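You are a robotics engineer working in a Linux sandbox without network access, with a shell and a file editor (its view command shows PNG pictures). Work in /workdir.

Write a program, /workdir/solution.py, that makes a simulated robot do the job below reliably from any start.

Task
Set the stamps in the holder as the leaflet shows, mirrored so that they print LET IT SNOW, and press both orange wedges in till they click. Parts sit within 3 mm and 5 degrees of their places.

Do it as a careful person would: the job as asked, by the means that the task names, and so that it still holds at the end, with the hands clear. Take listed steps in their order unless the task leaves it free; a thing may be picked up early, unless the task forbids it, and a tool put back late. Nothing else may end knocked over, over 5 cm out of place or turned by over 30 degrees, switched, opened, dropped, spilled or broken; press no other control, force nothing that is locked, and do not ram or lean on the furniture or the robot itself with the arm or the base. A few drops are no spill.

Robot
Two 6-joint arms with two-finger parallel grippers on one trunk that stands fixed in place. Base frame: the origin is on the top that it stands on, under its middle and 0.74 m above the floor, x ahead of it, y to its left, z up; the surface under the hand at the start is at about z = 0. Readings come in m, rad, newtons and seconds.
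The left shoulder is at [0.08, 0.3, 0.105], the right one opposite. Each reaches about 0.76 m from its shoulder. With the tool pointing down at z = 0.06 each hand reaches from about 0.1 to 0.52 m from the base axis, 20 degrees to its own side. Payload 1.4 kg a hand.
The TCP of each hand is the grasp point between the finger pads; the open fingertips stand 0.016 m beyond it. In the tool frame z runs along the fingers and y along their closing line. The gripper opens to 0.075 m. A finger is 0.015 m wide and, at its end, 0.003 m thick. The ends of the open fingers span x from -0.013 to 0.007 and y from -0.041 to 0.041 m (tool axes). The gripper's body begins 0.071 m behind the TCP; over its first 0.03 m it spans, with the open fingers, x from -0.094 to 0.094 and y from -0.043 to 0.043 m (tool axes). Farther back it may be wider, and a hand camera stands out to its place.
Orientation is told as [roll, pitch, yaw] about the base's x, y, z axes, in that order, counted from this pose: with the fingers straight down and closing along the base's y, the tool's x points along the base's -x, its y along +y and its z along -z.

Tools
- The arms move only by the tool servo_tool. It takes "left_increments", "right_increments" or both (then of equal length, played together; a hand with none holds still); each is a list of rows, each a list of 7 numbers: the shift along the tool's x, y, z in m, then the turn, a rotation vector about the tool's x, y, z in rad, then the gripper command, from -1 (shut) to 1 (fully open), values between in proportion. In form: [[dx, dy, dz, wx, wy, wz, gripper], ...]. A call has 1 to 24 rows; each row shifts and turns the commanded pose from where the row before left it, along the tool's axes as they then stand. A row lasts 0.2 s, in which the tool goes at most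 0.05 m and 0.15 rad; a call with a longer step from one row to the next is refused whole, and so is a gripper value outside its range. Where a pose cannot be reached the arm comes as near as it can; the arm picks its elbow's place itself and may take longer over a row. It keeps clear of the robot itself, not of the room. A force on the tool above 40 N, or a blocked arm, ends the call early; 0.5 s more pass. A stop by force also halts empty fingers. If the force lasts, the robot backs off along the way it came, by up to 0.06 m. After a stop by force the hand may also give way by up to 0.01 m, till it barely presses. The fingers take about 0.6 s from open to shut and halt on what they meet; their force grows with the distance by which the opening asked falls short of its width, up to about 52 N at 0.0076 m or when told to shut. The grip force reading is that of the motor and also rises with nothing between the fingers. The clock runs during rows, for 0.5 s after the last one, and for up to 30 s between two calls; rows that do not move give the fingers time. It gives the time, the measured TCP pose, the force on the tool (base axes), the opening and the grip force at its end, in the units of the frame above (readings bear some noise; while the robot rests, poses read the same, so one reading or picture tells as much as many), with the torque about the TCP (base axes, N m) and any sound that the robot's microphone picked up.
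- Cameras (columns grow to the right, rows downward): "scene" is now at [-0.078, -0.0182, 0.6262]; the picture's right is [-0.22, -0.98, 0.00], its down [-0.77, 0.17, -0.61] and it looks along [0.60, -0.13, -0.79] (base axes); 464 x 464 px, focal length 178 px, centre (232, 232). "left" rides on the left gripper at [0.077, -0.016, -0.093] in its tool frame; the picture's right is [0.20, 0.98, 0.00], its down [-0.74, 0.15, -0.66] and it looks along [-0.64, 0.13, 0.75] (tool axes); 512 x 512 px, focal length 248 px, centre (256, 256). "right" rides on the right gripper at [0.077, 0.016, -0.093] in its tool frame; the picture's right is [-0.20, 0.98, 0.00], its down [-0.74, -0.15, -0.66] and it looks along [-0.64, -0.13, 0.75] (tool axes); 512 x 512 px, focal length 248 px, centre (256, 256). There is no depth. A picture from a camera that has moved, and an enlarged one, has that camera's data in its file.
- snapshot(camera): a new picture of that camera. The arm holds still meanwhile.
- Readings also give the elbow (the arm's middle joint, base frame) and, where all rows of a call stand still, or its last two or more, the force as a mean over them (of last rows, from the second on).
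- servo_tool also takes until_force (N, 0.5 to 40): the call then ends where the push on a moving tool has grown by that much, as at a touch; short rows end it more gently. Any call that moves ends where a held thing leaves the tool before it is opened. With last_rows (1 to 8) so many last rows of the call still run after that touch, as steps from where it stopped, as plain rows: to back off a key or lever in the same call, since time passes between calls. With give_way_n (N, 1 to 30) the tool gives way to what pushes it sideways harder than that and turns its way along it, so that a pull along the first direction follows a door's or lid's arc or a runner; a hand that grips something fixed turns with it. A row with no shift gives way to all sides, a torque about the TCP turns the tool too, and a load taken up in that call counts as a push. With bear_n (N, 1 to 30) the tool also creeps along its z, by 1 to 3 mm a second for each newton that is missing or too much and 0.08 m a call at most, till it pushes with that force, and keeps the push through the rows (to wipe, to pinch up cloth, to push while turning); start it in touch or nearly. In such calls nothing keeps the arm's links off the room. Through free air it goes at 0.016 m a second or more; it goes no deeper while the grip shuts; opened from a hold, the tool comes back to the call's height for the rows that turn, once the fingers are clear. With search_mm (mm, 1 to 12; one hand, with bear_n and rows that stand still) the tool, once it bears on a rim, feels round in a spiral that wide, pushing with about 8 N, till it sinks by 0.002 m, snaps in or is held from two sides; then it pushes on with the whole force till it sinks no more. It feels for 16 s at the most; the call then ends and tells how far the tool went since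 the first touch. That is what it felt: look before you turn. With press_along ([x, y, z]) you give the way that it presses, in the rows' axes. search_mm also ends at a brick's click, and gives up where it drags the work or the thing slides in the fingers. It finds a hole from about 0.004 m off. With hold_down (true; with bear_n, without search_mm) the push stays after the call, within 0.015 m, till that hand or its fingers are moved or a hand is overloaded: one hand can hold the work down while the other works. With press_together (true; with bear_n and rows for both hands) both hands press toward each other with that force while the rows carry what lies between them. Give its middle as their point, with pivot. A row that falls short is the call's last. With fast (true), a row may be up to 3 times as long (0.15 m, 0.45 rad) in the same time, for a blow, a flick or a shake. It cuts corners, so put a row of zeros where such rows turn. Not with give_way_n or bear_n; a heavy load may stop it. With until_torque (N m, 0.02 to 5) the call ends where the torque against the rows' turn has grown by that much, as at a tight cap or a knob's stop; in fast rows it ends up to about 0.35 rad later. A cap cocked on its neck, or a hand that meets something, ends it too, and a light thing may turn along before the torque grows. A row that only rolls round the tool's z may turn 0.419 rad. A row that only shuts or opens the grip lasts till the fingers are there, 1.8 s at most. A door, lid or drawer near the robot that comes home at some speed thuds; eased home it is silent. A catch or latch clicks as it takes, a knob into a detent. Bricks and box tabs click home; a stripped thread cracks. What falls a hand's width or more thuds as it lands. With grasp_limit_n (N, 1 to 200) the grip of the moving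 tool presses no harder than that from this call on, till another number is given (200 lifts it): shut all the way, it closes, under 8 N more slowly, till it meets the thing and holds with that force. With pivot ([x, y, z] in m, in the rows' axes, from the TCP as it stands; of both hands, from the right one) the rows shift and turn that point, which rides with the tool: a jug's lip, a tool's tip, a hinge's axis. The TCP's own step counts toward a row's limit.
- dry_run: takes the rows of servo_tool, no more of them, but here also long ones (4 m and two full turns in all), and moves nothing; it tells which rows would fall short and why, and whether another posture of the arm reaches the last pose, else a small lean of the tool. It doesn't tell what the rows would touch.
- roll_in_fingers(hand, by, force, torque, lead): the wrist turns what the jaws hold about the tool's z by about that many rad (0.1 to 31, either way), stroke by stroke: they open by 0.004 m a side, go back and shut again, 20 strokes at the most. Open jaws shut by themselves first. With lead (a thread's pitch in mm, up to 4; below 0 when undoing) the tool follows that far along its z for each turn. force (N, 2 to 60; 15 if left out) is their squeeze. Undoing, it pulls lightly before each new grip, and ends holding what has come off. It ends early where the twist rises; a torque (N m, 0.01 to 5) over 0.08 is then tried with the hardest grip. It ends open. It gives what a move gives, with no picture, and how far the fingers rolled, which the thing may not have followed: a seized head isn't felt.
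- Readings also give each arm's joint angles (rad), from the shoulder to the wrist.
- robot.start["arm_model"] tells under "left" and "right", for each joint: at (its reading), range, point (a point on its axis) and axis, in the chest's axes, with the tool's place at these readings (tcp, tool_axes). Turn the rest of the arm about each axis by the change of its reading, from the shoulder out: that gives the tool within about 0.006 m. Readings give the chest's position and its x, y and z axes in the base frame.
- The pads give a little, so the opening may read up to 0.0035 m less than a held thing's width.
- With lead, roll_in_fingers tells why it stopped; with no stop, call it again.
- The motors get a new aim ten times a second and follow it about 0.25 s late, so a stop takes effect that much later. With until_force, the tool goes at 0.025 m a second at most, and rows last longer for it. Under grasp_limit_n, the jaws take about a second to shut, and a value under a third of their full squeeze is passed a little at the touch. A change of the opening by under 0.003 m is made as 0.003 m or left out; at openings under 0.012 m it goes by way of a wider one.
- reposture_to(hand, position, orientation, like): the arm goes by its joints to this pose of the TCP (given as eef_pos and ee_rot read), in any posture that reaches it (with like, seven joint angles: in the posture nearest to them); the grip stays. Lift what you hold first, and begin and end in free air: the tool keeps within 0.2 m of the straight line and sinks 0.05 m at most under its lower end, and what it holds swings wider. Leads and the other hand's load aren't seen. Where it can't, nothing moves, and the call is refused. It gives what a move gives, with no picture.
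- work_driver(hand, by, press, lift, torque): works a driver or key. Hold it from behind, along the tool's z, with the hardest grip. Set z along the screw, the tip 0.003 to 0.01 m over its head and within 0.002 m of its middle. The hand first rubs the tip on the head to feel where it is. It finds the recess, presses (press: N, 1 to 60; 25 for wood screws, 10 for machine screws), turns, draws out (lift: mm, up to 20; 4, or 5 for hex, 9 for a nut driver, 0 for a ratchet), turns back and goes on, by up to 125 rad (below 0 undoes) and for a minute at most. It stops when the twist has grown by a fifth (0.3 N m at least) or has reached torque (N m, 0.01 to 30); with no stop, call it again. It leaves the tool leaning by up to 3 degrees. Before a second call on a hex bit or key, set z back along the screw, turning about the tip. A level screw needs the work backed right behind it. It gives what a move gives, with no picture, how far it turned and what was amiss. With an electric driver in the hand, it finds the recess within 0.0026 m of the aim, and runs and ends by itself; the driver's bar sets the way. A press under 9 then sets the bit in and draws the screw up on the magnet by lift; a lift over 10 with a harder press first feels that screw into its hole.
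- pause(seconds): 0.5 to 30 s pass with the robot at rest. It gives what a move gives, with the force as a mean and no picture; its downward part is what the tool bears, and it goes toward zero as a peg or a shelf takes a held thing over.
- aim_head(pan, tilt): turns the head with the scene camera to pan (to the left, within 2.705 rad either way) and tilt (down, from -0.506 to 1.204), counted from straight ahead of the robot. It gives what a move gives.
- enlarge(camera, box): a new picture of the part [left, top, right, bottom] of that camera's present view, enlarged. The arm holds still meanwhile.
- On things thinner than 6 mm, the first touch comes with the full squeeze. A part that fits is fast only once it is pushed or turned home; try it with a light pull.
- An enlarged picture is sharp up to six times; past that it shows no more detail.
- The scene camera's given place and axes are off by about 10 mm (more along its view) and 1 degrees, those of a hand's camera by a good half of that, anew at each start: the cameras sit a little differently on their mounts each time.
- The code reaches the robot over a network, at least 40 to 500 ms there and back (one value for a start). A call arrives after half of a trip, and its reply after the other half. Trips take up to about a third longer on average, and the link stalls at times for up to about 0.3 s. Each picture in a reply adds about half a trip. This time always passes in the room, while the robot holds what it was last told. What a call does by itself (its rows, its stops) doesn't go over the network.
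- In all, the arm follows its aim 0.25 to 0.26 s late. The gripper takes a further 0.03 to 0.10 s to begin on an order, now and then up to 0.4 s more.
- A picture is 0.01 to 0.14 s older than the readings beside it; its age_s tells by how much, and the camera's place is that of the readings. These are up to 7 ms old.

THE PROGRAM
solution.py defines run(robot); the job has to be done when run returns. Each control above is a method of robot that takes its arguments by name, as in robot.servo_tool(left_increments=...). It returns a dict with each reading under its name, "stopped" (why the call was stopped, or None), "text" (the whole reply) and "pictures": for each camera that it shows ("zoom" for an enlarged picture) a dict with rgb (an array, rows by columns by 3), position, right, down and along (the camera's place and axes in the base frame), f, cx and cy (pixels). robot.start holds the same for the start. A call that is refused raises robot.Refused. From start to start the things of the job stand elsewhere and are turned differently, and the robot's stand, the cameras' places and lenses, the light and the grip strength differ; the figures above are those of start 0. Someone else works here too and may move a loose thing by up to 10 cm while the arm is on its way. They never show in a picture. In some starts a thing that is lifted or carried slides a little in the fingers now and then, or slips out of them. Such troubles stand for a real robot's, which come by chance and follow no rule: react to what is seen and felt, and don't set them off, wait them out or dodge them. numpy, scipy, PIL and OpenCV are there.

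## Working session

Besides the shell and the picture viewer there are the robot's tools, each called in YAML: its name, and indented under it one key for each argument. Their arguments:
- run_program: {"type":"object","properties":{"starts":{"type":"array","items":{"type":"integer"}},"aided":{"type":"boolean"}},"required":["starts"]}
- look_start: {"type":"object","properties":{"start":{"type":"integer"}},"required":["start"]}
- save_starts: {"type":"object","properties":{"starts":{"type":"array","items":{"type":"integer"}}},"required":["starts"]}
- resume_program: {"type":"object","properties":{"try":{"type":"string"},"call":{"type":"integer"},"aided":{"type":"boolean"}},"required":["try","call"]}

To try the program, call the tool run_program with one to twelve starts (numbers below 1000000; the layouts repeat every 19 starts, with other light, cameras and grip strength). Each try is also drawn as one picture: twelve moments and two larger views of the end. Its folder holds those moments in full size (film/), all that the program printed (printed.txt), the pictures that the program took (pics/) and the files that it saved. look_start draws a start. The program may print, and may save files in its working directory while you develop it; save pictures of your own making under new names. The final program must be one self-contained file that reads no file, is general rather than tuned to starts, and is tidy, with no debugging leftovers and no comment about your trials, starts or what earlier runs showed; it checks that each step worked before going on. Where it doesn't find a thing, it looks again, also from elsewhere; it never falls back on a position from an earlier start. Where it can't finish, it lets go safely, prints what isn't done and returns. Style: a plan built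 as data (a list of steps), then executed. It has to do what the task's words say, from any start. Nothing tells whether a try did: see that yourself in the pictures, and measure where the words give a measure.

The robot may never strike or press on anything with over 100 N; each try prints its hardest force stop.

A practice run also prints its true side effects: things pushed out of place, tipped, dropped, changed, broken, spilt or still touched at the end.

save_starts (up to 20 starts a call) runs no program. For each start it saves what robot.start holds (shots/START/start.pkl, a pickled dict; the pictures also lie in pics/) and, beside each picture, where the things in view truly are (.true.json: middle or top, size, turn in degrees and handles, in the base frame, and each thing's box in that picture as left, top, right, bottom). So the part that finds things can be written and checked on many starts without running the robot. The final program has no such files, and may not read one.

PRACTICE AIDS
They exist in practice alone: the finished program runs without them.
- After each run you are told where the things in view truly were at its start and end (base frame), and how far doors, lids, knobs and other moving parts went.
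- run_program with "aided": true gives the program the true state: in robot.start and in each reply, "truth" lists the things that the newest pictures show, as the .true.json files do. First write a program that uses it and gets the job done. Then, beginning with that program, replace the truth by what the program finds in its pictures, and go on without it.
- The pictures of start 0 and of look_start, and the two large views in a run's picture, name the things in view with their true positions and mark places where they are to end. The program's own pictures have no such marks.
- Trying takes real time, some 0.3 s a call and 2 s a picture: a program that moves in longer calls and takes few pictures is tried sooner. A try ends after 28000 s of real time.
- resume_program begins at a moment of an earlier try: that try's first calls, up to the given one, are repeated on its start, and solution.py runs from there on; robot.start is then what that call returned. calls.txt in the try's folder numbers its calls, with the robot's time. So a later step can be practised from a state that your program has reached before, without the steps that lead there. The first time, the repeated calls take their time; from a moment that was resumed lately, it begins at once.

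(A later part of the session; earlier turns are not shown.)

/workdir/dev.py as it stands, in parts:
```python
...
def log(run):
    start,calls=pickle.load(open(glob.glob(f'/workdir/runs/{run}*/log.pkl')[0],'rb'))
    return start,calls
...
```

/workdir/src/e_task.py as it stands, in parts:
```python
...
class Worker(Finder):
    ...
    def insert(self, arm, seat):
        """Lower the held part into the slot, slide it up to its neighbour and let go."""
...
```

```bash
cd /workdir; ls runs | tail -8; grep -n "=====" runs/012_start8/notes.txt; awk '/set wedge in row 2/{f=1} f{print; n++} n>130{exit}' runs/012_start8/notes.txt | cut -c1-200
```

```text
006_start0
007_start8
008_start8
009_start8
010_start8
011_start8
012_start3
012_start8
1:[0] ===== clear the view
4:[2] ===== find the holder
10:[5] ===== calibrate the right arm
38:[19] ===== calibrate the left arm
67:[34] ===== find the parts
146:[65] ===== set L in row 1
186:[87] ===== set E in row 1
221:[107] ===== set T in row 1
267:[133] ===== set * in row 1
302:[153] ===== set I in row 1
347:[179] ===== set T in row 1
386:[201] ===== set wedge in row 1
476:[253] ===== press the wedge of row 1 home
494:[261] ===== set * in row 2
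530:[282] ===== set S in row 2
618:[334] ===== set N in row 2
655:[356] ===== set O in row 2
788:[430] ===== set W in row 2
824:[450] ===== set * in row 2
859:[470] ===== set wedge in row 2
[470] ===== set wedge in row 2
[470] PICK wedge right 4.611 [ 394.01 -302.34   32.22] tilt -0.000
[471]   play right 19 t 789.100 [ 394.16 -304.16   73.7 ] F [-3.0, 0.3, -0.7] w 0.034  
[472]  part? wedge 1.137 [ 396.99 -303.7    14.77]
[472]   moved [-0.19 -1.45 -0.27  0.    0.18 -0.  ]
[472]   is wedge [0. 0. 0.] up [-0.  1. -0.] yaw -207.640
[473]   play right 3 t 790.800 [ 394.29 -303.35   58.74] F [-0.1, -0.6, 1.9] w 0.034  
[473]   off [-0.45 -0.95 -1.97  0.29 -0.22 -0.02]
[474]   play right 8 t 793.000 [ 394.32 -303.37   31.61] F [-0.2, -0.2, 0.5] w 0.034  
[474]   off [-0.48 -0.95 -0.83  0.29 -0.11 -0.02]
[475]   play right 1 t 794.100 [ 394.22 -303.05   31.62] F [0.0, -0.8, 2.0] w 0.023  
[476]   play right 5 t 795.800 [ 396.08 -302.22   69.13] F [0.1, 0.1, -1.3] w 0.023  
[476]   off [-1.26  1.41  2.49  0.11  0.12 -0.12]
[477]   grasp 1.049 [-3.43 -0.5  18.83] [-2.69 -0.   16.86] [ 0.04  0.6  -0.08]
[477] PUT 4.611 [ 0.16 -0.16  0.01] -0.000
[478]   play right 9 t 798.600 [ 156.61 -156.15   76.26] F [0.5, -0.1, 0.1] w 0.023  
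[479]   grasp 0.984 [-3.66 -0.5  19.17] [-3.43 -0.5  18.83] [ 0.03 -0.14 -0.07]
[480]   play right 9 t 801.400 [ 157.3  -156.02   45.69] F [-0.3, 1.3, 1.7] w 0.023  
[480]   off [ 0.17  0.73 -0.31  0.05  0.18  0.22]
[481]   play right 11 t 804.300 [ 157.42 -156.14   34.91] F [0.0, 1.3, 0.1] w 0.023 stopped in row 11 (right hand): the force on the tool changed by as much as was asked; the commanded pose now lies o
[481]   landed [0.   0.68 1.47 0.04 0.24 0.33]
[482]   play right 1 t 805.400 [ 157.31 -156.04   35.02] F [-0.4, -0.1, 1.1] w 0.034  
[483]   play right 4 t 806.800 [ 156.92 -155.87   66.  ] F [0.5, 0.0, -1.4] w 0.034  
[483]   off [ 0.42 -0.08  1.02  0.   -0.   -0.23]
[483] PICK wedge left 3.382 [ 148.63 -151.65   24.92] tilt -45.000
[484]   play right 24 t 813.400 [-113.48 -551.47  245.18] F [-0.1, 0.1, 0.0] w 0.034  
[485]   play left 24 t 819.000 [459.5  152.43 114.64] F [-3.2, 2.1, -1.1] w 0.034  
[486]   play left 13 t 822.300 [ 147.77 -151.01   65.85] F [-0.6, 0.8, 0.5] w 0.034  
[487]  part? wedge 1.221 [ 159.07 -160.8    19.73]
[487]   moved [ 2.67  4.   -0.19 -0.    1.52  0.  ]
[487]   is wedge [0. 0. 0.] up [0. 1. 0.] yaw -208.659
[488]   play left 2 t 823.800 [ 145.99 -153.55   56.12] F [0.9, 3.5, -1.3] w 0.034  
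[488]   off [ 0.23  0.09 -1.92  0.51  0.2   0.25]
[489]   play left 8 t 826.100 [ 144.09 -153.99   30.44] F [0.1, -0.4, 1.3] w 0.034  
[489]   off [ 1.03 -1.21 -3.18  0.02  0.25  0.37]
[490]   play left 1 t 827.200 [ 144.39 -154.48   30.54] F [0.6, 3.0, 0.4] w 0.023  
[491]   play left 5 t 828.900 [ 140.9  -153.42   70.  ] F [0.7, 0.2, -1.5] w 0.023  
[491]   off [ 2.9  -0.61 -2.14  0.09  0.17  0.2 ]
[492]   grasp 0.737 [-3.13  1.33 18.29] [-3.6  0.  18.9] [ 0.02 -0.09 -0.02]
[492] PUT 2.990 [ 0.16 -0.12  0.01] 40.000
[493]   play left 24 t 834.800 [ 147.8  -109.27  107.97] F [0.4, 3.3, -1.0] w 0.023  
[494]   play left 15 t 838.500 [ 147.48 -122.53   77.59] F [0.6, 1.8, 0.0] w 0.023  
[495]   grasp 0.902 [-2.97  1.32 18.27] [-3.13  1.33 18.29] [ 0.01  0.6  -0.01]
[496]   play left 9 t 841.200 [ 148.73 -121.39   45.63] F [-1.5, 0.8, 0.3] w 0.023  
[496]   off [-0.96 -1.29 -1.66 -0.08 -0.38 -0.25]
[497]   play left 11 t 844.100 [ 148.79 -120.4    37.79] F [-0.4, 0.9, 0.7] w 0.023 stopped in row 11 (left hand): the force on the tool changed by as much as was asked; the commanded pose now lies on
[497]   landed [-0.17 -2.28 -2.51 -0.24  0.48 -0.  ]
[498]   play left 1 t 845.100 [ 148.59 -120.4    37.69] F [0.4, -1.0, 0.2] w 0.034  
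[499]   play left 4 t 846.600 [ 149.24 -120.97   66.94] F [-0.2, -0.1, -1.9] w 0.034  
[499]   off [-1.29  0.66  2.52  0.05 -0.    0.1 ]
[499] PICK wedge right 1.232 [ 159.98 -121.8    38.17] tilt 5.000
[500]   play left 24 t 853.000 [325.56 540.82 162.96] F [3.0, 1.3, 0.5] w 0.034  
[501]   play left 20 t 857.700 [-120.06  540.07  237.28] F [0.2, -0.7, -1.0] w 0.034  
[502]   play right 24 t 863.300 [ 296.03 -370.84  148.81] F [2.3, -1.0, 2.1] w 0.034  
[503]   play right 20 t 867.900 [ 158.73 -125.72   76.88] F [0.4, -0.3, 0.0] w 0.034  
[504]  part? wedge 1.188 [ 159.31 -115.34   22.64]
[504]   moved [ 6.46 -0.92  0.67  0.    0.    0.43]
[504]   is wedge [0. 0. 0.] up [0. 0. 1.] yaw 0.313
[505]   play right 3 t 869.700 [ 160.94 -118.35   64.  ] F [-0.2, -1.1, 0.8] w 0.034  
[505]   off [-0.06  3.02  0.84 -0.45 -0.04  0.15]
[506]   play right 8 t 872.000 [ 162.27 -116.46   37.96] F [0.2, -0.6, 0.7] w 0.034  
[506]   off [ 1.27  1.13  0.99 -0.07  0.02  0.37]
[507]   play right 1 t 873.000 [ 162.27 -116.36   37.77] F [-2.0, -1.0, 2.4] w 0.023  
[508]   play right 5 t 874.700 [ 161.85 -114.9    76.18] F [0.2, 1.0, -1.0] w 0.023  
[508]   off [-0.55 -1.44  1.54  0.02  0.   -0.23]
[509]   grasp 0.973 [-5.11 -0.36 18.18] [-4.27  0.   14.81] [ 0.04 -1.38 -0.07]
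[510]   play right 14 t 878.500 [240.58 -98.98  84.54] F [-1.2, -0.2, -0.6] w 0.023  
[511]   holder 0.587 [ 0.18  0.49 -0.78  0.08  0.06 -0.17]
[512]   grasp 1.071 [-5.27 -0.46 18.39] [-5.11 -0.36 18.18] [ 0.07  0.69 -0.12]
[513]   play right 2 t 880.200 [240.26 -98.93  78.99] F [0.7, 0.8, 1.5] w 0.023  
[513]   off [ 1.08 -0.45 -0.03  0.02  0.26 -0.19]
[514]   play right 6 t 882.000 [240.96 -97.51  61.62] F [0.2, 0.0, 0.7] w 0.023  
[514]   off [-0.25 -1.17 -0.79  0.01  0.15 -0.13]
[515]   holder 0.561 [ 0.34  1.29 -1.47  0.15  0.06 -0.16]
[515]   aim [ 1.01 -0.5   2.36 -0.21  0.01  0.13]
[516]   play right 2 t 883.300 [240.65 -96.99  59.61] F [0.5, 0.2, -0.6] w 0.023  
[516]   off [-0.05 -0.71 -0.37  0.01  0.21 -0.19]
[517]   holder 0.554 [-0.08  1.54 -1.49  0.14  0.05 -0.11]
[517]   aim [ 1.19 -0.22  0.38 -0.21  0.01  0.13]
[518]   play right 2 t 884.700 [240.47 -97.27  58.26] F [1.4, 2.1, 2.1] w 0.023  
[518]   off [ 0.34 -1.02  0.99  0.14 -0.07  0.14]
[519]   holder 0.554 [ 0.09  1.58 -1.68  0.21  0.05 -0.17]
[519]   aim [ 0.83 -0.46 -0.85  0.01 -0.15 -0.07]
[520]   play right 2 t 886.000 [240.47 -97.27  58.26] F [1.6, 3.1, 2.8] w 0.023  
[520]   off [ 0.37 -0.78  0.89  0.14 -0.01  0.08]
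[521]   holder 0.551 [ 0.13  1.59 -1.67  0.24  0.05 -0.15]
[521]   aim [ 0.81 -0.45 -0.89 -0.03 -0.15 -0.09]
[522]   play right 2 t 887.400 [239.95 -96.86  58.46] F [0.1, -0.7, 0.1] w 0.023  
[522]   off [-0.04 -0.24  0.69  0.15  0.02 -0.01]
[523]   play right 8 t 889.200 [239.91 -97.57  58.55] F [-1.1, -1.2, -0.1] w 0.023 stopped in row 6 (right hand): the force on the tool changed by as much as was asked; the commanded pose now lies on 
[523]   IN True [ 0.37 -0.78 12.4  -0.14 -0.54  0.07]
[524]   play right 2 t 890.300 [239.65 -94.27  60.6 ] F [-1.2, -1.9, -0.3] w 0.023  
[524]   off [-2.61  0.06  0.31 -0.23 -0.2   0.21]
[525]   grasp 1.037 [-5.32 -0.5  18.45] [-5.27 -0.46 18.39] [ 0.06  0.04 -0.09]
[526]   holder 0.542 [-0.08  0.93 -1.35  0.14  0.08 -0.2 ]
[526]   aim [ 0.07  3.28  1.18  0.27  0.13 -0.09]
[527]   play right 2 t 891.900 [239.07 -96.75  59.34] F [0.8, 1.8, 0.2] w 0.023  
[527]   off [-0.71  0.48  0.02 -0.37  0.07  0.15]
[528]   holder 0.551 [ 0.29  1.27 -1.12  0.12  0.05 -0.19]
[528]   aim [-0.93  0.34 -0.3  -0.05  0.38 -0.19]
[529]   play right 2 t 893.200 [239.07 -96.75  59.34] F [0.7, 3.1, -0.1] w 0.023  
[529]   off [-0.39  0.82  0.26 -0.39  0.06  0.15]
[530]   holder 0.553 [ 0.3   1.35 -1.12  0.12  0.03 -0.18]
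[530]   aim [-0.92  0.27 -0.29 -0.06  0.39 -0.2 ]
[531]   play right 2 t 894.600 [239.28 -96.96  59.67] F [0.6, 1.6, -1.0] w 0.023  
[531]   off [-0.08  0.6  -0.05 -0.41 -0.06  0.16]
[532]   holder 0.553 [ 0.32  1.27 -1.14  0.2   0.05 -0.14]
[532]   aim [-0.68  0.22 -0.05 -0.02  0.38 -0.24]
[533]   play right 8 t 897.000 [239.47 -97.05  57.78] F [-1.0, -0.5, 2.3] w 0.023 stopped in row 7 (right hand): the force on the tool changed by as much as was asked; the commanded pose now lies on t
[533]   IN True [-0.37  0.15 11.08  0.09 -0.02 -0.14]
[534]   play right 2 t 898.000 [239.77 -97.37  59.27] F [-1.0, 1.2, -1.5] w 0.023  
[534]   off [-0.05  0.08  2.44  0.    0.02  0.14]
[535]   grasp 0.880 [-5.93 -0.61 18.93] [-5.32 -0.5  18.45] [ 0.04 -0.94 -0.07]
[536]   holder 0.547 [ 0.35  0.93 -1.13  0.18  0.05 -0.17]
[536]   aim [-1.53  0.69 -0.96  0.94 -0.06 -0.04]
[537]   play right 2 t 899.800 [241.79 -96.5   59.32] F [-1.8, -1.1, -1.7] w 0.023  
[537]   off [-1.34 -0.46  0.83 -0.19 -0.26 -0.16]
[538]   holder 0.553 [ 0.57  0.65 -1.22  0.06  0.03 -0.18]
[538]   aim [ 0.16  1.57 -0.71  0.38  0.22  0.15]
[539]   play right 8 t 901.900 [240.76 -96.78  57.84] F [0.0, 1.4, 5.1] w 0.023 stopped in row 6 (right hand): the force on the tool changed by as much as was asked; the commanded pose now lies on the
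[539]   IN True [ 0.68  1.34 10.83  0.5   0.06  0.23]
[540]   play right 3 t 903.100 [242.04 -97.83  60.71] F [-1.3, -0.4, 0.3] w 0.023  
[540]   off [-0.27 -0.5   1.31  0.09  0.24 -0.22]
[541]   grasp 0.883 [-6.1  -0.66 19.15] [-5.93 -0.61 18.93] [ 0.04 -0.03 -0.05]
[542]   holder 0.561 [ 0.21  0.76 -1.12  0.07  0.04 -0.08]
[542]   aim [ 4.04  0.1   0.29 -0.23 -0.09  0.19]
[543]   play right 2 t 904.800 [239.49 -97.57  59.06] F [2.4, 2.7, 0.7] w 0.023  
[543]   off [-0.61 -1.48  1.28  0.13  0.01 -0.01]
[544]   holder 0.564 [-0.57  1.62 -1.12  0.08  0.02  0.07]
[544]   aim [ 2.49 -0.35 -1.36 -0.02 -0.12 -0.12]
[545]   play right 2 t 906.200 [237.74 -96.94  59.37] F [-0.2, 0.5, -0.3] w 0.023  
```

```bash
cd /workdir; cat t7.py t5.py dev.py
```

```text
from dev import *
st,calls=log(sys.argv[1]);ims=[]
for n in eval(sys.argv[2]):
    r=unpack(calls[n-1][2])
    if 'pictures' not in r or not r['pictures']: continue
    rgb=np.clip(255*(list(r['pictures'].values())[0]['rgb']/255.)**0.75,0,255).astype(np.uint8).copy()
    cv2.putText(rgb,str(n),(5,25),0,0.8,(255,255,0),2);ims.append(rgb)
sheet(ims,int(sys.argv[3]) if len(sys.argv)>3 else 3,'pics/calls.png',int(sys.argv[4]) if len(sys.argv)>4 else 400)
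from dev import *
m=load();globals().update({k:v for k,v in m.__dict__.items() if k[0]!='_'})
run=sys.argv[1]
st,calls=log(run);kept=pickle.load(open(glob.glob(f'runs/{run}*/kept.pkl')[0],'rb'))
ims=[]
for n,kind,name,err,grasp,place,tool in [k for k in kept if k[1]=='grasp' and (len(sys.argv)<3 or k[0] in eval(sys.argv[2]))]:
    pic=unpack(calls[n-1][2])['pictures']['zoom']
    view=View(pic,place,np.ones(3,np.float32))
    rgb=np.clip(255*(pic['rgb']/255.)**0.7,0,255).astype(np.uint8).copy()
    draw(m,view,rgb,WEDGE_SOLID if name==WEDGE else STAMP_SOLID,tool@np.linalg.inv(grasp))
    cv2.putText(rgb,str(n),(5,25),0,0.8,(255,255,0),2);ims.append(rgb)
sheet(ims,3,'pics/hand.png',400)
import glob,pickle,types,sys,numpy as np,cv2
np.set_printoptions(precision=2,suppress=True,linewidth=180)
def load(extra=(),quiet=False):
    m=types.ModuleType('prog')
    for f in sorted(glob.glob('/workdir/src/[a-e]_*.py'))+list(extra): exec(compile(open(f).read(),f,'exec'),m.__dict__)
    if not hasattr(m,'run'): m.run=None
    exec(open('/workdir/devhead.py').read(),m.__dict__)
    if quiet: m.dbg=lambda *a:None
    return m
def log(run):
    start,calls=pickle.load(open(glob.glob(f'/workdir/runs/{run}*/log.pkl')[0],'rb'))
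    return start,calls
def unpack(r):
    if 'pictures' not in r: return r
    return {**r,'pictures':{c:{**p,'rgb':cv2.imdecode(p['rgb'],1)} for c,p in r['pictures'].items()}}
class End(BaseException): pass
class Replay:
    class Refused(Exception): pass
    def __init__(s,run,m,stop=None): s.start,s.calls=log(run); s.i=0; s.m=m; s.stop=stop or len(s.calls)
    def __getattr__(s,name):
        def call(**k):
            if s.i>=s.stop: raise End('end of log')
            n,kk,r=s.calls[s.i]; s.i+=1; s.m._calls.append(0)
            if n!=name: raise End(f'diverged at {s.i}: {name} vs {n}')
            if 'refused' in r: raise s.Refused(r['refused'])
            return unpack(r)
        return call
def draw(m,view,rgb,solid,pose,col=(0,255,255),k=1):
    for g in solid.edges(view,pose):
        for u in view.pixels(m.carry(pose,g[0])): cv2.circle(rgb,(int(u[0]*k),int(u[1]*k)),1,col,-1)
def sheet(ims,cols,out,size=None):
    if size: ims=[cv2.resize(i,(size,size),interpolation=cv2.INTER_AREA) for i in ims]
    ims=list(ims)+[0*ims[0]]*(-len(ims)%cols)
    cv2.imwrite(out,np.vstack([np.hstack(ims[i:i+cols]) for i in range(0,len(ims),cols)])[...,::-1])
```

```bash
cd /workdir; python3 t7.py 012_start8 "[511,512,515,521,525,526,532,535,536]" 3 480
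```

```text
(no output)
```

View /workdir/pics/calls.png

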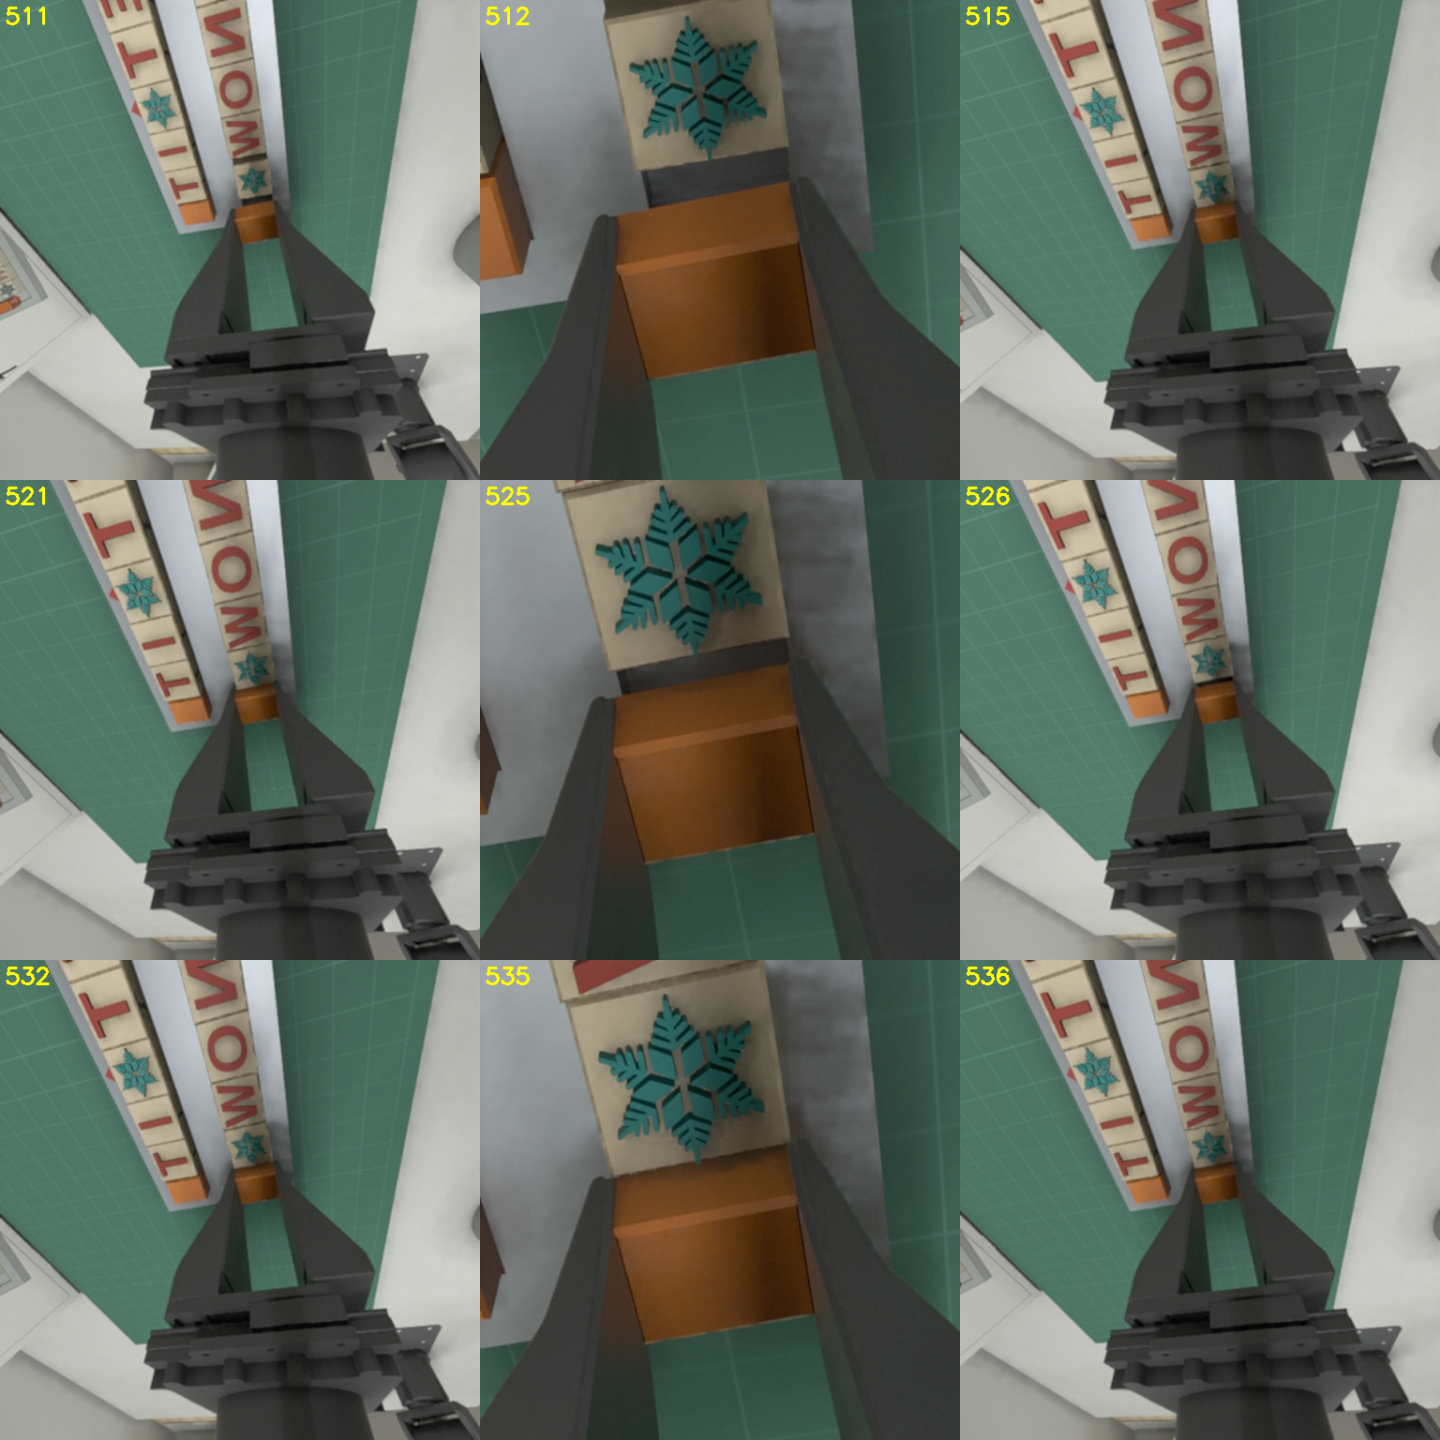

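```bash
cd /workdir; ls runs/012_start8 | head -20; sed -n 788,858p runs/012_start8/notes.txt | cut -c1-190; sed -n 386,494p runs/012_start8/notes.txt | tail -60 | cut -c1-190
```

```text
calls.txt
film
film.png
kept.pkl
log.pkl
notes.txt
pics
printed.txt
solution.py
[430] ===== set W in row 2
[430] PICK W right 0.036 [ 343.84 -291.78   36.51] tilt -0.000
[431]   play right 17 t 733.500 [ 342.42 -293.98   77.43] F [-2.3, 0.0, -1.1] w 0.034  
[432]  part? stamp 1.145 [ 345.09 -291.95   20.11]
[432]   moved [ 0.14  1.74 -0.39  0.   -0.   -0.6 ]
[432]   is W [0.95 0.72 0.67] up [-0. -0.  1.] yaw -194.720
[432]  part? wedge 0.848 [ 395.51 -302.86   16.  ]
[433]   play right 3 t 735.300 [ 340.84 -291.09   63.19] F [1.3, -0.6, 0.3] w 0.034  
[433]   off [ 1.33 -0.24 -1.08  0.26 -0.07 -0.34]
[434]   play right 8 t 737.500 [ 342.18 -292.36   37.56] F [-0.7, 0.5, 0.3] w 0.034  
[434]   off [-0.29 -1.13 -1.45  0.15 -0.13 -0.06]
[435]   play right 1 t 738.600 [ 341.88 -292.34   37.44] F [1.1, 0.0, 3.2] w 0.023  
[436]   play right 5 t 740.300 [ 342.34 -293.79   75.65] F [-0.4, 0.0, -0.4] w 0.023  
[436]   off [-0.81 -1.46  1.8   0.   -0.11  0.23]
[437]   grasp 0.944 [-4.13 -0.39 18.45] [-2.98  0.   17.33] [ 0.03 -0.23 -0.06]
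[438]   play right 16 t 744.500 [ 241.3  -140.7    86.25] F [0.2, -0.2, 0.0] w 0.023  
[439]   holder 0.694 [ 0.54  1.48 -0.75  0.24  0.1   0.03]
[440]   grasp 0.947 [-5.09 -0.51 20.08] [-4.13 -0.39 18.45] [-0.   -1.09 -0.02]
[441]   play right 2 t 746.100 [ 240.08 -139.81   81.15] F [-0.6, 0.2, 1.0] w 0.023  
[441]   off [ 1.14  0.12 -0.54 -0.11 -0.16  0.14]
[442]   play right 6 t 748.000 [ 239.89 -139.57   62.46] F [0.7, 0.4, 1.1] w 0.023  
[442]   off [ 0.95  0.27  0.15 -0.12 -0.16  0.14]
[443]   holder 0.675 [ 0.37  2.37 -1.44  0.17  0.09 -0.1 ]
[443]   aim [-0.19 -1.86  1.63  0.23  0.13 -0.02]
[444]   play right 9 t 750.700 [ 241.19 -139.01   51.78] F [-0.2, -0.2, 1.3] w 0.023  
[444]   off [ 1.44 -1.17 -0.9  -0.18 -0.23  0.08]
[444]   IN False [ 1.12 -1.34  3.95  0.23  0.18 -0.08]
[445]   play right 5 t 752.400 [ 241.1  -144.63   49.62] F [1.0, 3.2, 0.1] w 0.023  
[445]   off [-0.97 -1.06  0.69 -0.11 -0.29  0.36]
[446]   play right 6 t 753.700 [ 240.8  -144.42   48.66] F [-0.8, 0.0, 1.2] w 0.023 stopped in row 3 (right hand): the force on the tool changed by as much as was asked; the commanded pose n
[446]   floor [ 0.77 -1.66  0.87  0.52  0.05 -0.3 ]
[447]   play right 1 t 754.800 [ 241.11 -144.82   48.41] F [-1.5, -0.9, -0.3] w 0.034  
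[448]   play right 4 t 756.200 [ 241.29 -145.84   78.28] F [0.7, -0.1, -0.7] w 0.034  
[448]   off [ 0.99 -0.07  2.15  0.02  0.57 -0.33]
[449]   holder 0.707 [ 0.16  2.06 -0.8   0.06  0.09  0.06]
[450]   seated W 0.963
[450] ===== set * in row 2
[450] PICK * right 0.133 [212.42  84.75  39.83] tilt -0.000
[451]   play right 13 t 761.000 [212.28  82.06  79.4 ] F [-1.0, -3.6, -0.9] w 0.034  
[452]  part? stamp 1.137 [212.79  85.69  23.7 ]
[452]   moved [-2.37  0.79 -0.13  0.    0.    0.01]
[452]   is * [0.87 0.87 0.67] up [0. 0. 1.] yaw 17.118
[453]   play right 3 t 762.600 [210.4   83.2   66.09] F [0.2, 0.4, 1.0] w 0.034  
[453]   off [ 0.02 -1.67 -0.39  0.73  0.08 -0.27]
[454]   play right 8 t 764.900 [208.8   82.48  37.57] F [2.4, 3.0, 0.2] w 0.034  
[454]   off [ 1.76 -1.89  2.13  0.73  0.09 -0.27]
[455]   play right 1 t 766.000 [208.91  82.28  37.3 ] F [0.8, 4.0, 1.0] w 0.023  
[456]   play right 5 t 767.600 [208.96  81.56  74.61] F [-2.0, -3.2, -2.0] w 0.023  
[456]   off [ 0.16 -1.07  2.7   0.11  0.11 -0.12]
[457]   grasp 0.966 [-7.46 -0.62 15.13] [-4.73  0.   13.6 ] [-0.01 -1.39  0.01]
[458]   play right 12 t 771.000 [ 239.6  -119.18   80.64] F [1.3, 2.1, 0.7] w 0.023  
[459]   holder 0.606 [ 0.6   1.31 -0.85  0.25  0.08 -0.23]
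[460]   grasp 1.089 [-7.66 -0.55 15.3 ] [-7.46 -0.62 15.13] [ 0.01 -0.04 -0.03]
[461]   play right 2 t 772.700 [ 240.53 -117.75   74.61] F [-1.2, -0.3, 0.9] w 0.023  
[461]   off [ 0.38 -0.29  1.29  0.13  0.47 -0.16]
[462]   play right 6 t 774.600 [ 240.01 -117.62   58.13] F [0.6, -0.8, 1.0] w 0.023  
[462]   off [ 0.36  0.21 -0.23  0.13  0.47 -0.27]
[463]   holder 0.605 [ 0.57  1.91 -1.53  0.17  0.22 -0.1 ]
[463]   aim [-0.11 -1.04  1.88 -0.39 -0.27  0.15]
[464]   play right 9 t 777.300 [ 240.07 -117.02   45.85] F [-1.3, -0.3, 1.6] w 0.023  
[464]   off [ 0.37  0.05  0.36  0.27  0.39 -0.14]
[464]   IN False [ 0.01 -0.48  2.6  -0.39 -0.27  0.15]
[465]   play right 5 t 779.000 [ 240.43 -119.66   45.04] F [0.0, 4.2, 7.0] w 0.023  
[465]   off [-5.   -0.31  0.52  0.16 -1.09  0.35]
[466]   play right 6 t 780.500 [ 240.44 -118.47   45.03] F [-0.9, 0.5, 2.1] w 0.023 stopped in row 4 (right hand): the force on the tool changed by as much as was asked; the commanded pose n
[466]   floor [ 0.43  3.6   2.04  1.6  -0.28 -0.33]
[467]   play right 1 t 781.500 [ 240.81 -118.27   45.2 ] F [-1.1, -0.4, 0.1] w 0.034  
[468]   play right 4 t 783.000 [ 239.83 -119.69   76.02] F [0.9, 0.8, -1.9] w 0.034  
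[468]   off [ 1.42  0.86  1.17 -0.28  0.28 -0.1 ]
[469]   holder 0.623 [-0.06  2.44 -0.6   0.14  0.29  0.06]
[470]   seated * 0.864
[229] PICK wedge right 1.232 [228.37 -18.49  38.12] tilt 5.000
[230]   play right 11 t 362.600 [230.02 -18.93  76.62] F [-1.1, -2.1, -0.2] w 0.034  
[231]  part? wedge 1.137 [227.65 -20.05  21.55]
[231]   moved [-1.56  2.32 -0.38 -0.    0.   -0.13]
[231]   is wedge [0. 0. 0.] up [-0. -0.  1.] yaw 0.037
[232]   play right 3 t 364.400 [227.36 -21.08  63.36] F [0.2, 0.2, 0.6] w 0.034  
[232]   off [-1.34 -1.03  0.28  0.18 -0.25  0.07]
[233]   play right 8 t 366.800 [226.66 -19.2   37.95] F [0.3, -0.9, 0.2] w 0.034  
[233]   off [-0.58  0.85 -0.25  0.09 -0.25 -0.16]
[234]   play right 1 t 367.800 [226.36 -19.19  37.42] F [-1.0, -1.3, 3.0] w 0.023  
[235]   play right 5 t 369.500 [227.67 -18.06  74.85] F [0.1, -0.2, -2.0] w 0.023  
[235]   off [-1.53  1.    2.45  0.11 -0.    0.  ]
[236]   grasp 1.043 [-3.65 -0.48 19.03] [-2.64 -0.   15.7 ] [ 0.04  0.07 -0.08]
[237]   play right 14 t 373.300 [284.15 -95.32  85.98] F [-0.5, -0.1, -0.2] w 0.023  
[238]   holder 0.528 [ 1.22  0.32 -0.54  0.24  0.07  0.07]
[239]   grasp 1.127 [-4.02 -0.47 19.6 ] [-3.65 -0.48 19.03] [ 0.06  0.63 -0.1 ]
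[240]   play right 2 t 374.900 [286.79 -97.42  79.21] F [2.1, 1.9, 0.5] w 0.023  
[240]   off [ 0.26 -0.61  1.07  0.06  0.28  0.21]
[241]   play right 6 t 376.700 [285.97 -97.6   63.29] F [0.3, 1.5, 0.4] w 0.023  
[241]   off [ 0.65  0.18 -0.99  0.11  0.11  0.2 ]
[242]   holder 0.517 [ 1.1   0.72 -1.3   0.29  0.1  -0.08]
[242]   aim [-0.2  -0.94  2.74 -0.15 -0.16 -0.05]
[243]   play right 10 t 379.800 [286.22 -96.86  57.61] F [-0.8, 0.8, 4.2] w 0.023 stopped in row 10 (right hand): the force on the tool changed by as much as was asked; the commanded pose no
[243]   IN True [ 0.31 -0.37 10.05 -0.55 -0.88  0.19]
[244]   play right 3 t 381.000 [286.69 -95.3   62.53] F [-2.1, -1.8, 0.3] w 0.023  
[244]   off [-1.4  -0.48 -0.08 -0.02 -0.19  0.06]
[245]   grasp 1.147 [-3.7  -0.43 19.17] [-4.02 -0.47 19.6 ] [ 0.04  0.22 -0.08]
[246]   holder 0.506 [ 0.92  0.22 -0.82  0.24  0.09 -0.09]
[246]   aim [ 0.59  1.66  2.01  0.02 -0.02  0.04]
[247]   play right 10 t 384.200 [286.49 -96.11  50.09] F [-1.2, 0.7, 1.1] w 0.023  
[247]   off [-0.82 -0.4   0.37 -0.09 -0.13 -0.04]
[247]   IN False [0.37 0.83 2.58 0.13 0.09 0.03]
[248]   play right 2 t 385.300 [286.29 -96.5   48.99] F [-0.1, 1.8, -0.4] w 0.023  
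[248]   off [-0.47 -0.21  1.   -0.09 -0.13 -0.04]
[249]   play right 6 t 386.900 [286.51 -96.39  46.81] F [0.7, 3.3, 3.3] w 0.023 stopped in row 5 (right hand): the force on the tool changed by as much as was asked; the commanded pose now l
[249]   floor [ 0.44  0.6  -0.69  0.3  -0.02 -0.07]
[250]   play right 1 t 388.400 [286.31 -96.19  47.01] F [0.4, 0.8, 0.4] w 0.034  
[251]   play right 4 t 389.900 [286.35 -97.2   77.75] F [-1.1, -0.3, -1.8] w 0.034  
[251]   off [ 0.93  0.13  1.32 -0.01  0.    0.11]
[252]   holder 0.518 [ 0.89  0.54 -0.35  0.24  0.33 -0.08]
[253]   seated wedge 1.000 0.000
[253] ===== press the wedge of row 1 home
[253] PRESS right 0.000 0
[254]   play right 16 t 394.300 [282.18 -95.41  81.39] F [-1.4, -0.3, -0.8] w 0.000  
[255]   holder 0.878 [ 1.69  0.7  -1.7   0.51  0.18 -0.07]
[256]   play right 3 t 395.800 [284.77 -94.33  69.15] F [-0.1, 0.3, 1.0] w 0.000  
[256]   off [-0.49 -0.07 -1.88  0.38  0.32 -0.24]
[257]   play right 9 t 398.000 [282.73 -95.05  58.95] F [-1.8, -1.1, 0.2] w 0.000 stopped in row 7 (right hand): the force on the tool changed by as much as was asked; the commanded pose now
[258]   play right 3 t 399.200 [282.97 -95.17  58.38] F [-0.1, 0.6, 5.5] w 0.000  
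[258]   off [-0.23 -0.12 -1.44 -0.29  0.11  0.17]
[258]   depth 2.000 [-0.1, 0.6, 5.5] 0
[259]   play right 3 t 400.500 [282.17 -95.06  57.9 ] F [2.1, 1.9, 10.2] w 0.000  
[259]   off [ 0.6   0.   -3.45 -0.4   0.12  0.16]
[259]   depth 4.500 [2.1, 1.9, 10.2] 0
[260]   play right 3 t 401.800 [282.38 -94.57  56.45] F [3.4, 0.6, 17.8] w 0.000  ['heard: snap']
[260]   off [ 0.39  0.5  -4.49 -0.68  0.    0.16]
[260]   depth 7.000 [3.4, 0.6, 17.8] 1
[261]   play right 5 t 403.400 [283.09 -95.25  86.12] F [-0.2, 0.1, -1.5] w 0.000  
[261]   off [-0.38 -0.09  2.82 -0.51  0.11  0.28]
[261] ===== set * in row 2
```

```bash
cd /workdir; awk '/set wedge in row 1/{f=1} f{print}' runs/012_start3/notes.txt | awk '/IN /{g=1} g{print}' | grep -v "  off" | cut -c1-170 | head -90; tail -3 runs/012_start3/calls.txt | cut -c1-200
```

```text
[292]   IN False [-0.33 -0.12  3.7  -0.12 -0.07  0.08]
[293]   play left 2 t 460.200 [328.82   8.55  46.33] F [0.6, -1.2, 1.2] w 0.023  
[294]   play left 6 t 461.800 [328.62   7.94  44.65] F [-0.3, -0.3, -0.4] w 0.022 stopped in row 5 (left hand): the force on the tool changed by as much as was asked; the
[294]   floor [-0.44 -0.32  1.33 -0.1  -0.41 -0.06]
[295]   play left 1 t 462.900 [328.72   8.45  44.35] F [-0.4, 1.4, 0.5] w 0.034  
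[296]   play left 4 t 464.300 [329.19   8.39  73.99] F [-0.7, 0.3, -2.0] w 0.034  
[297]   holder 0.986 [-0.36  0.86 -2.28 -0.17 -0.   -0.12]
[298]   seated wedge 1.000 0.053
[298] ===== press the wedge of row 1 home
[298] PRESS left 0.018 0
[299]   play left 16 t 468.600 [323.18   3.45  79.58] F [1.2, -2.9, 0.4] w 0.000  
[300]   holder 0.603 [ 0.83  1.29 -1.51 -0.09  0.11  0.  ]
[301]   play left 3 t 470.000 [323.87   4.93  64.97] F [1.3, -2.0, 0.5] w 0.000  
[302]   play left 9 t 472.400 [321.31   4.29  57.43] F [-0.1, -0.4, 1.8] w 0.000 stopped in row 9 (left hand): the force on the tool changed by as much as was asked; the 
[303]   play left 3 t 473.600 [321.12   4.19  57.13] F [2.3, -2.2, 5.5] w 0.000  
[303]   depth 2.000 [2.3, -2.2, 5.5] 0
[304]   play left 3 t 474.800 [321.31   4.19  56.53] F [1.5, -1.2, 8.0] w 0.000  
[304]   depth 4.500 [1.5, -1.2, 8.0] 0
[305]   play left 3 t 476.100 [320.82   4.09  56.03] F [1.5, -2.3, 12.3] w 0.000  
[305]   depth 7.000 [1.5, -2.3, 12.3] 0
[306]   play left 3 t 477.300 [320.91   4.79  55.44] F [0.8, -0.3, 17.0] w 0.000  
[306]   depth 9.500 [0.8, -0.3, 17.0] 0
[307]   play left 3 t 478.500 [320.81   5.09  54.93] F [1.1, 0.3, 20.9] w 0.000  
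[307]   depth 12.000 [1.1, 0.3, 20.9] 0
[308]   play left 3 t 479.700 [320.61   5.09  54.52] F [-0.2, 1.1, 22.9] w 0.000  
[308]   depth 14.500 [-0.2, 1.1, 22.9] 0
[309]   play left 3 t 480.900 [320.32   5.28  53.63] F [-1.2, 1.8, 25.6] w 0.000  
[309]   depth 17.000 [-1.2, 1.8, 25.6] 0
[310]   play left 3 t 482.100 [318.94   5.75  51.55] F [-1.0, 1.3, 26.6] w 0.000  
[310]   depth 19.500 [-1.0, 1.3, 26.6] 0
[311]   play left 6 t 484.000 [321.18   4.33  85.75] F [0.1, 0.2, -2.0] w 0.000  
[311] PRESS left 0.018 0
[312]   play left 16 t 487.900 [329.45   9.5   80.62] F [1.7, -1.3, 0.0] w 0.000  
[313]   holder 0.985 [-1.78 -0.47 -2.21 -0.12  0.06 -0.28]
[314]   play left 3 t 489.300 [328.38   8.26  67.17] F [1.2, -0.8, 0.9] w 0.000  
[315]   play left 9 t 491.200 [328.09   9.54  58.59] F [-1.5, 0.3, 0.1] w 0.000 stopped in row 7 (left hand): the force on the tool changed by as much as was asked; the c
[316]   play left 3 t 492.500 [327.59   9.53  57.89] F [1.8, -1.6, 5.0] w 0.000  
[316]   depth 2.000 [1.8, -1.6, 5.0] 0
[317]   play left 3 t 493.700 [327.39   9.82  57.11] F [1.6, -1.0, 6.9] w 0.000  
[317]   depth 4.500 [1.6, -1.0, 6.9] 0
[318]   play left 3 t 494.900 [327.29  10.52  56.34] F [1.4, -1.5, 11.0] w 0.000  
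[318]   depth 7.000 [1.4, -1.5, 11.0] 0
[319]   play left 3 t 496.200 [327.59  10.92  55.24] F [-0.2, 0.9, 14.1] w 0.000  
[319]   depth 9.500 [-0.2, 0.9, 14.1] 0
[320]   play left 3 t 497.400 [327.68  11.22  54.74] F [1.0, -0.5, 16.5] w 0.000  
[320]   depth 12.000 [1.0, -0.5, 16.5] 0
[321]   play left 3 t 498.600 [327.68  11.53  54.25] F [-0.5, -0.3, 20.7] w 0.000  
[321]   depth 14.500 [-0.5, -0.3, 20.7] 0
[322]   play left 3 t 499.900 [326.59  11.61  53.17] F [-1.0, 0.6, 24.0] w 0.000  
[322]   depth 17.000 [-1.0, 0.6, 24.0] 0
[323]   play left 3 t 501.100 [326.2   12.    52.07] F [-2.4, 1.1, 26.6] w 0.000  
[323]   depth 19.500 [-2.4, 1.1, 26.6] 0
[324]   play left 6 t 503.000 [328.25   9.09  87.03] F [-1.1, 1.4, -2.7] w 0.000  
[324] PRESS right 0.518 0
[325]   play left 24 t 508.500 [ 60.05 622.64 211.5 ] F [1.1, 3.7, 2.2] w 0.000  
[326]   play left 9 t 510.900 [-113.06  541.91  238.8 ] F [-0.4, -0.3, -1.2] w 0.000  
[327]   play right 24 t 516.400 [ 408.34 -127.22  102.7 ] F [-3.8, -2.0, -1.7] w 0.000  
[328]   play right 7 t 518.400 [321.08   2.63  77.06] F [-2.0, -1.7, -1.2] w 0.000  
[329]   holder 0.667 [ 0.91 -0.23 -1.67  0.1  -0.03  0.11]
[330]   play right 3 t 519.900 [323.23   2.3   64.92] F [0.5, 0.6, 0.3] w 0.000  
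[331]   play right 9 t 521.600 [320.57   3.01  60.56] F [-0.8, -1.2, 2.4] w 0.000 stopped in row 5 (right hand): the force on the tool changed by as much as was asked; th
[332]   play right 3 t 522.800 [320.57   2.91  60.26] F [1.6, 1.6, 3.9] w 0.000  
[332]   depth 2.000 [1.6, 1.6, 3.9] 0
[333]   play right 3 t 524.100 [320.58   3.01  59.66] F [1.3, 3.0, 8.6] w 0.000  
[333]   depth 4.500 [1.3, 3.0, 8.6] 0
[334]   play right 3 t 525.300 [320.58   2.71  59.17] F [1.4, 1.2, 12.8] w 0.000  
[334]   depth 7.000 [1.4, 1.2, 12.8] 0
[335]   play right 3 t 526.600 [320.48   2.81  58.78] F [0.9, 0.8, 15.6] w 0.000  
[335]   depth 9.500 [0.9, 0.8, 15.6] 0
[336]   play right 3 t 527.800 [320.08   3.22  57.98] F [-0.2, 0.1, 19.4] w 0.000  
[336]   depth 12.000 [-0.2, 0.1, 19.4] 0
[337]   play right 3 t 529.000 [320.19   2.92  57.47] F [0.4, -0.8, 23.0] w 0.000  
[337]   depth 14.500 [0.4, -0.8, 23.0] 0
[338]   play right 3 t 530.200 [318.93   1.92  55.78] F [0.1, -1.4, 25.8] w 0.000  
[338]   depth 17.000 [0.1, -1.4, 25.8] 0
[339]   play right 3 t 531.500 [318.04   2.03  54.36] F [-1.0, -3.0, 26.8] w 0.000  
[339]   depth 19.500 [-1.0, -3.0, 26.8] 0
[340]   play right 6 t 533.300 [320.2    3.22  90.08] F [-1.0, -3.0, -1.0] w 0.000  
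[340] PRESS right 2.018 0
[341]   play right 4 t 534.800 [322.47   1.21  81.41] F [-0.5, -0.2, -0.5] w 0.000  
[342]   holder 0.686 [ 0.29  0.25 -2.09  0.16 -0.07  0.26]
[343]   play right 3 t 536.200 [322.54   2.32  65.5 ] F [2.8, 1.7, 0.5] w 0.000  
[344]   play right 9 t 538.100 [321.28   2.34  61.19] F [-1.0, -0.1, 1.4] w 0.000 stopped in row 6 (right hand): the force on the tool changed by as much as was asked; th
[345]   play right 3 t 539.300 [321.57   2.84  60.36] F [-1.8, -1.7, 3.6] w 0.000  
[345]   depth 2.000 [-1.8, -1.7, 3.6] 0
[346]   play right 3 t 540.500 [321.59   2.14  59.76] F [1.9, 2.2, 9.7] w 0.000  
[346]   depth 4.500 [1.9, 2.2, 9.7] 0
[347]   play right 3 t 541.700 [320.49   2.55  58.99] F [-0.9, 0.2, 12.6] w 0.000  
[347]   depth 7.000 [-0.9, 0.2, 12.6] 0
[348]   play right 3 t 543.000 [321.4    1.75  58.49] F [1.3, 1.2, 17.6] w 0.000  
353 549.7 s servo_tool
354 555.2 s servo_tool
355 557.2 s servo_tool
```

```bash
cd /workdir; cat > t10.py <<'E'
from dev import *
st,calls=log(sys.argv[1]);side=sys.argv[2]
for n in eval(sys.argv[3]):
    r=calls[n-1][2]
    if side+'_eef_pos' in r: print(n,np.array(r[side+'_eef_pos'])*1e3,np.degrees(r[side+'_ee_rot']),np.degrees(r[side+'_joint angles']) if side+'_joint angles' in r else '',r[side+'_wrist_force'],r[side+'_moment'],r[side+'_gripper_width'],r[side+'_finger_force'])
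E
python3 t10.py 012_start3 left "range(301,312)"; python3 t10.py 012_start3 right "range(330,341)"; python3 - <<'E'
import sys; sys.path.insert(0,'/workdir')
from dev import *
st,calls=log('012_start3'); print(calls[309][2]['text']); print(st['arm_model']['left'].keys())
E
```

```text
301 [320.   -2.1  66.7] [-2.12 -9.    2.92] [46.81 28.07  0.   81.7  62.68 95.51 49.22] [1.3, -2.0, 0.5] [-0.03, 0.06, 0.0] 0.0 39.4
302 [317.4  -2.7  59.2] [-2.41 -8.48  2.81] [46.93 28.19  0.   83.42 61.08 94.88 49.22] [-0.1, -0.4, 1.8] [0.03, -0.01, 0.02] 0.0 39.4
303 [317.2  -2.8  58.9] [-2.41 -8.48  2.81] [46.93 28.19  0.   83.48 61.02 94.88 49.22] [2.3, -2.2, 5.5] [0.05, 0.05, -0.04] 0.0 39.0
304 [317.4  -2.8  58.3] [-2.41 -8.54  2.92] [46.93 28.19  0.   83.59 60.91 94.88 49.22] [1.5, -1.2, 8.0] [0.06, 0.04, 0.01] 0.0 39.3
305 [316.9  -2.9  57.8] [-2.64 -8.71  2.81] [46.93 27.79  0.   84.22 60.28 94.88 49.27] [1.5, -2.3, 12.3] [0.08, -0.01, 0.03] 0.0 39.3
306 [317.   -2.2  57.2] [-2.69 -8.82  2.92] [46.93 27.67  0.   84.63 59.99 94.88 49.22] [0.8, -0.3, 17.0] [0.08, 0.0, -0.03] 0.0 39.6
307 [316.9  -1.9  56.7] [-2.81 -8.82  2.92] [46.81 27.62  0.   84.91 59.7  94.88 49.22] [1.1, 0.3, 20.9] [0.09, 0.07, 0.02] 0.0 39.5
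308 [316.7  -1.9  56.3] [-2.98 -8.82  2.86] [46.81 27.39  0.   85.31 59.3  94.82 49.22] [-0.2, 1.1, 22.9] [0.17, 0.06, 0.02] 0.0 39.2
309 [316.4  -1.7  55.4] [-2.81 -8.59  2.92] [46.81 27.62  0.   85.2  59.47 94.71 49.22] [-1.2, 1.8, 25.6] [0.09, 0.0, 0.0] 0.0 39.3
310 [315.   -1.2  53.3] [-2.69 -8.42  2.81] [46.93 27.62  0.   85.71 59.19 94.6  49.22] [-1.0, 1.3, 26.6] [0.11, 0.04, -0.01] 0.0 39.1
311 [317.3  -2.7  87.5] [-2.52 -8.31  2.81] [46.93 27.67  0.   77.69 67.32 94.71 49.22] [0.1, 0.2, -2.0] [-0.04, 0.01, -0.01] 0.0 39.1
330 [321.8   1.5  64.3] [ 1.6  -8.08 -1.89] [46.41 29.39  0.   80.39 63.6  95.   47.9 ] [0.5, 0.6, 0.3] [0.03, 0.05, -0.01] 0.0 39.1
331 [319.1   2.2  60. ] [ 1.78 -7.51 -1.78] [46.52 29.39  0.   81.42 62.8  94.42 47.9 ] [-0.8, -1.2, 2.4] [0.01, -0.01, 0.01] 0.0 39.8
332 [319.1   2.1  59.7] [ 1.78 -7.51 -1.78] [46.52 29.39  0.   81.42 62.8  94.42 47.9 ] [1.6, 1.6, 3.9] [-0.03, 0.0, 0.03] 0.0 39.4
333 [319.1   2.2  59.1] [ 1.89 -7.51 -1.78] [46.52 29.39  0.   81.7  62.51 94.31 47.9 ] [1.3, 3.0, 8.6] [-0.02, 0.01, -0.03] 0.0 39.9
334 [319.1   1.9  58.6] [ 2.18 -7.68 -1.78] [46.52 28.99  0.   82.28 61.88 94.31 47.9 ] [1.4, 1.2, 12.8] [-0.07, 0.01, -0.01] 0.0 39.3
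335 [319.    2.   58.2] [ 2.29 -7.79 -1.89] [46.52 28.88  0.   82.68 61.48 94.31 47.9 ] [0.9, 0.8, 15.6] [-0.1, -0.02, -0.01] 0.0 39.4
336 [318.6   2.4  57.4] [ 2.29 -7.79 -1.78] [46.58 28.88  0.   82.79 61.48 94.31 48.01] [-0.2, 0.1, 19.4] [-0.08, 0.0, 0.02] 0.0 38.8
337 [318.7   2.1  56.9] [ 2.46 -7.79 -1.78] [46.41 28.71  0.   83.19 61.02 94.08 47.78] [0.4, -0.8, 23.0] [-0.12, 0.02, -0.02] 0.0 39.0
338 [317.4   1.1  55.2] [ 2.41 -7.62 -1.78] [46.41 28.59  0.   83.71 60.79 94.02 47.78] [0.1, -1.4, 25.8] [-0.07, 0.02, 0.0] 0.0 39.3
339 [316.5   1.2  53.8] [ 2.46 -7.51 -1.72] [46.52 28.59  0.   84.   60.5  93.91 47.78] [-1.0, -3.0, 26.8] [-0.06, -0.02, -0.01] 0.0 39.7
340 [318.9   2.6  89.5] [ 2.01 -7.39 -1.6 ] [46.52 28.88  0.   75.52 69.1  94.19 47.73] [-1.0, -3.0, -1.0] [0.06, -0.02, 0.01] 0.0 39.2
t: 482.1
left_eef_pos: [0.315, -0.0012, 0.0533]
left_ee_rot: [-0.047, -0.147, 0.049]
left_wrist_force: [-1.0, 1.3, 26.6]
left_moment: [0.11, 0.04, -0.01]
left_gripper_width: 0.0
left_finger_force: 39.1
left_joint angles: [0.819, 0.482, 0.0, 1.496, 1.033, 1.651, 0.859]
left_elbow: [0.157, 0.1961, 0.339]
right_eef_pos: [-0.1115, -0.5429, 0.2426]
right_ee_rot: [-0.009, -0.396, -2.183]
right_wrist_force: [0.0, -0.5, 0.2]
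right_moment: [-0.01, 0.04, -0.02]
right_gripper_width: 0.0337
right_finger_force: 0.1
right_joint angles: [-2.182, -0.002, 0.0, 1.351, 1.396, 1.58, 0.003]
right_elbow: [0.049, -0.3161, 0.369]
left joints allow a turn about the tool's z of: [2.967, -1.047]
chest position: [-0.0, -0.0002, 0.1051]
chest axes: [[1.0, 0.0, 0.0003], [0.0, 1.0, 0.0], [-0.0003, 0.0, 1.0]]
head pan, tilt: [-0.166, 0.927]
dict_keys(['at', 'range', 'point', 'axis', 'slides', 'tcp', 'tool_axes'])
```

```bash
cd /workdir; cp solution.py solution_dev_bak.py; cat > solution.py <<'E'
import numpy as np, cv2
from scipy.spatial.transform import Rotation as R
def run(robot):
    r = robot.start
    def show(r, tag):
        print(tag, r["left_eef_pos"], r["left_wrist_force"], r["left_moment"], r["stopped"], [l for l in r["text"].split("\n") if "heard" in l])
    def truth(n):
        z = robot.snapshot(camera="left")
        for t in z["truth"] if isinstance(z["truth"], list) else z["truth"].get("left", []):
            s = str(t)
            if "wedge" in s or "holder" in s: print("   ", s[:260])
        z = robot.enlarge(camera="left", box=[196, 150, 356, 310])
    rot = R.from_euler("xyz", r["left_ee_rot"]).as_matrix() @ np.diag([-1, 1, -1])
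    d = rot.T @ [0, 0, -1]
    truth(0)
    for k in range(12):
        r = robot.servo_tool(left_increments=[[*map(float, d * 0.00125), 0, 0, 0, -1]] * 2 + [[0, 0, 0, 0, 0, 0, -1]])
        show(r, k)
        if k in (3, 5, 6, 7, 8, 9, 11): truth(k)
        if r["stopped"]: break
    r = robot.servo_tool(left_increments=[[*map(float, d * -0.01), 0, 0, 0, -1]] * 6)
    truth(0)
E
```

```text
(no output)
```

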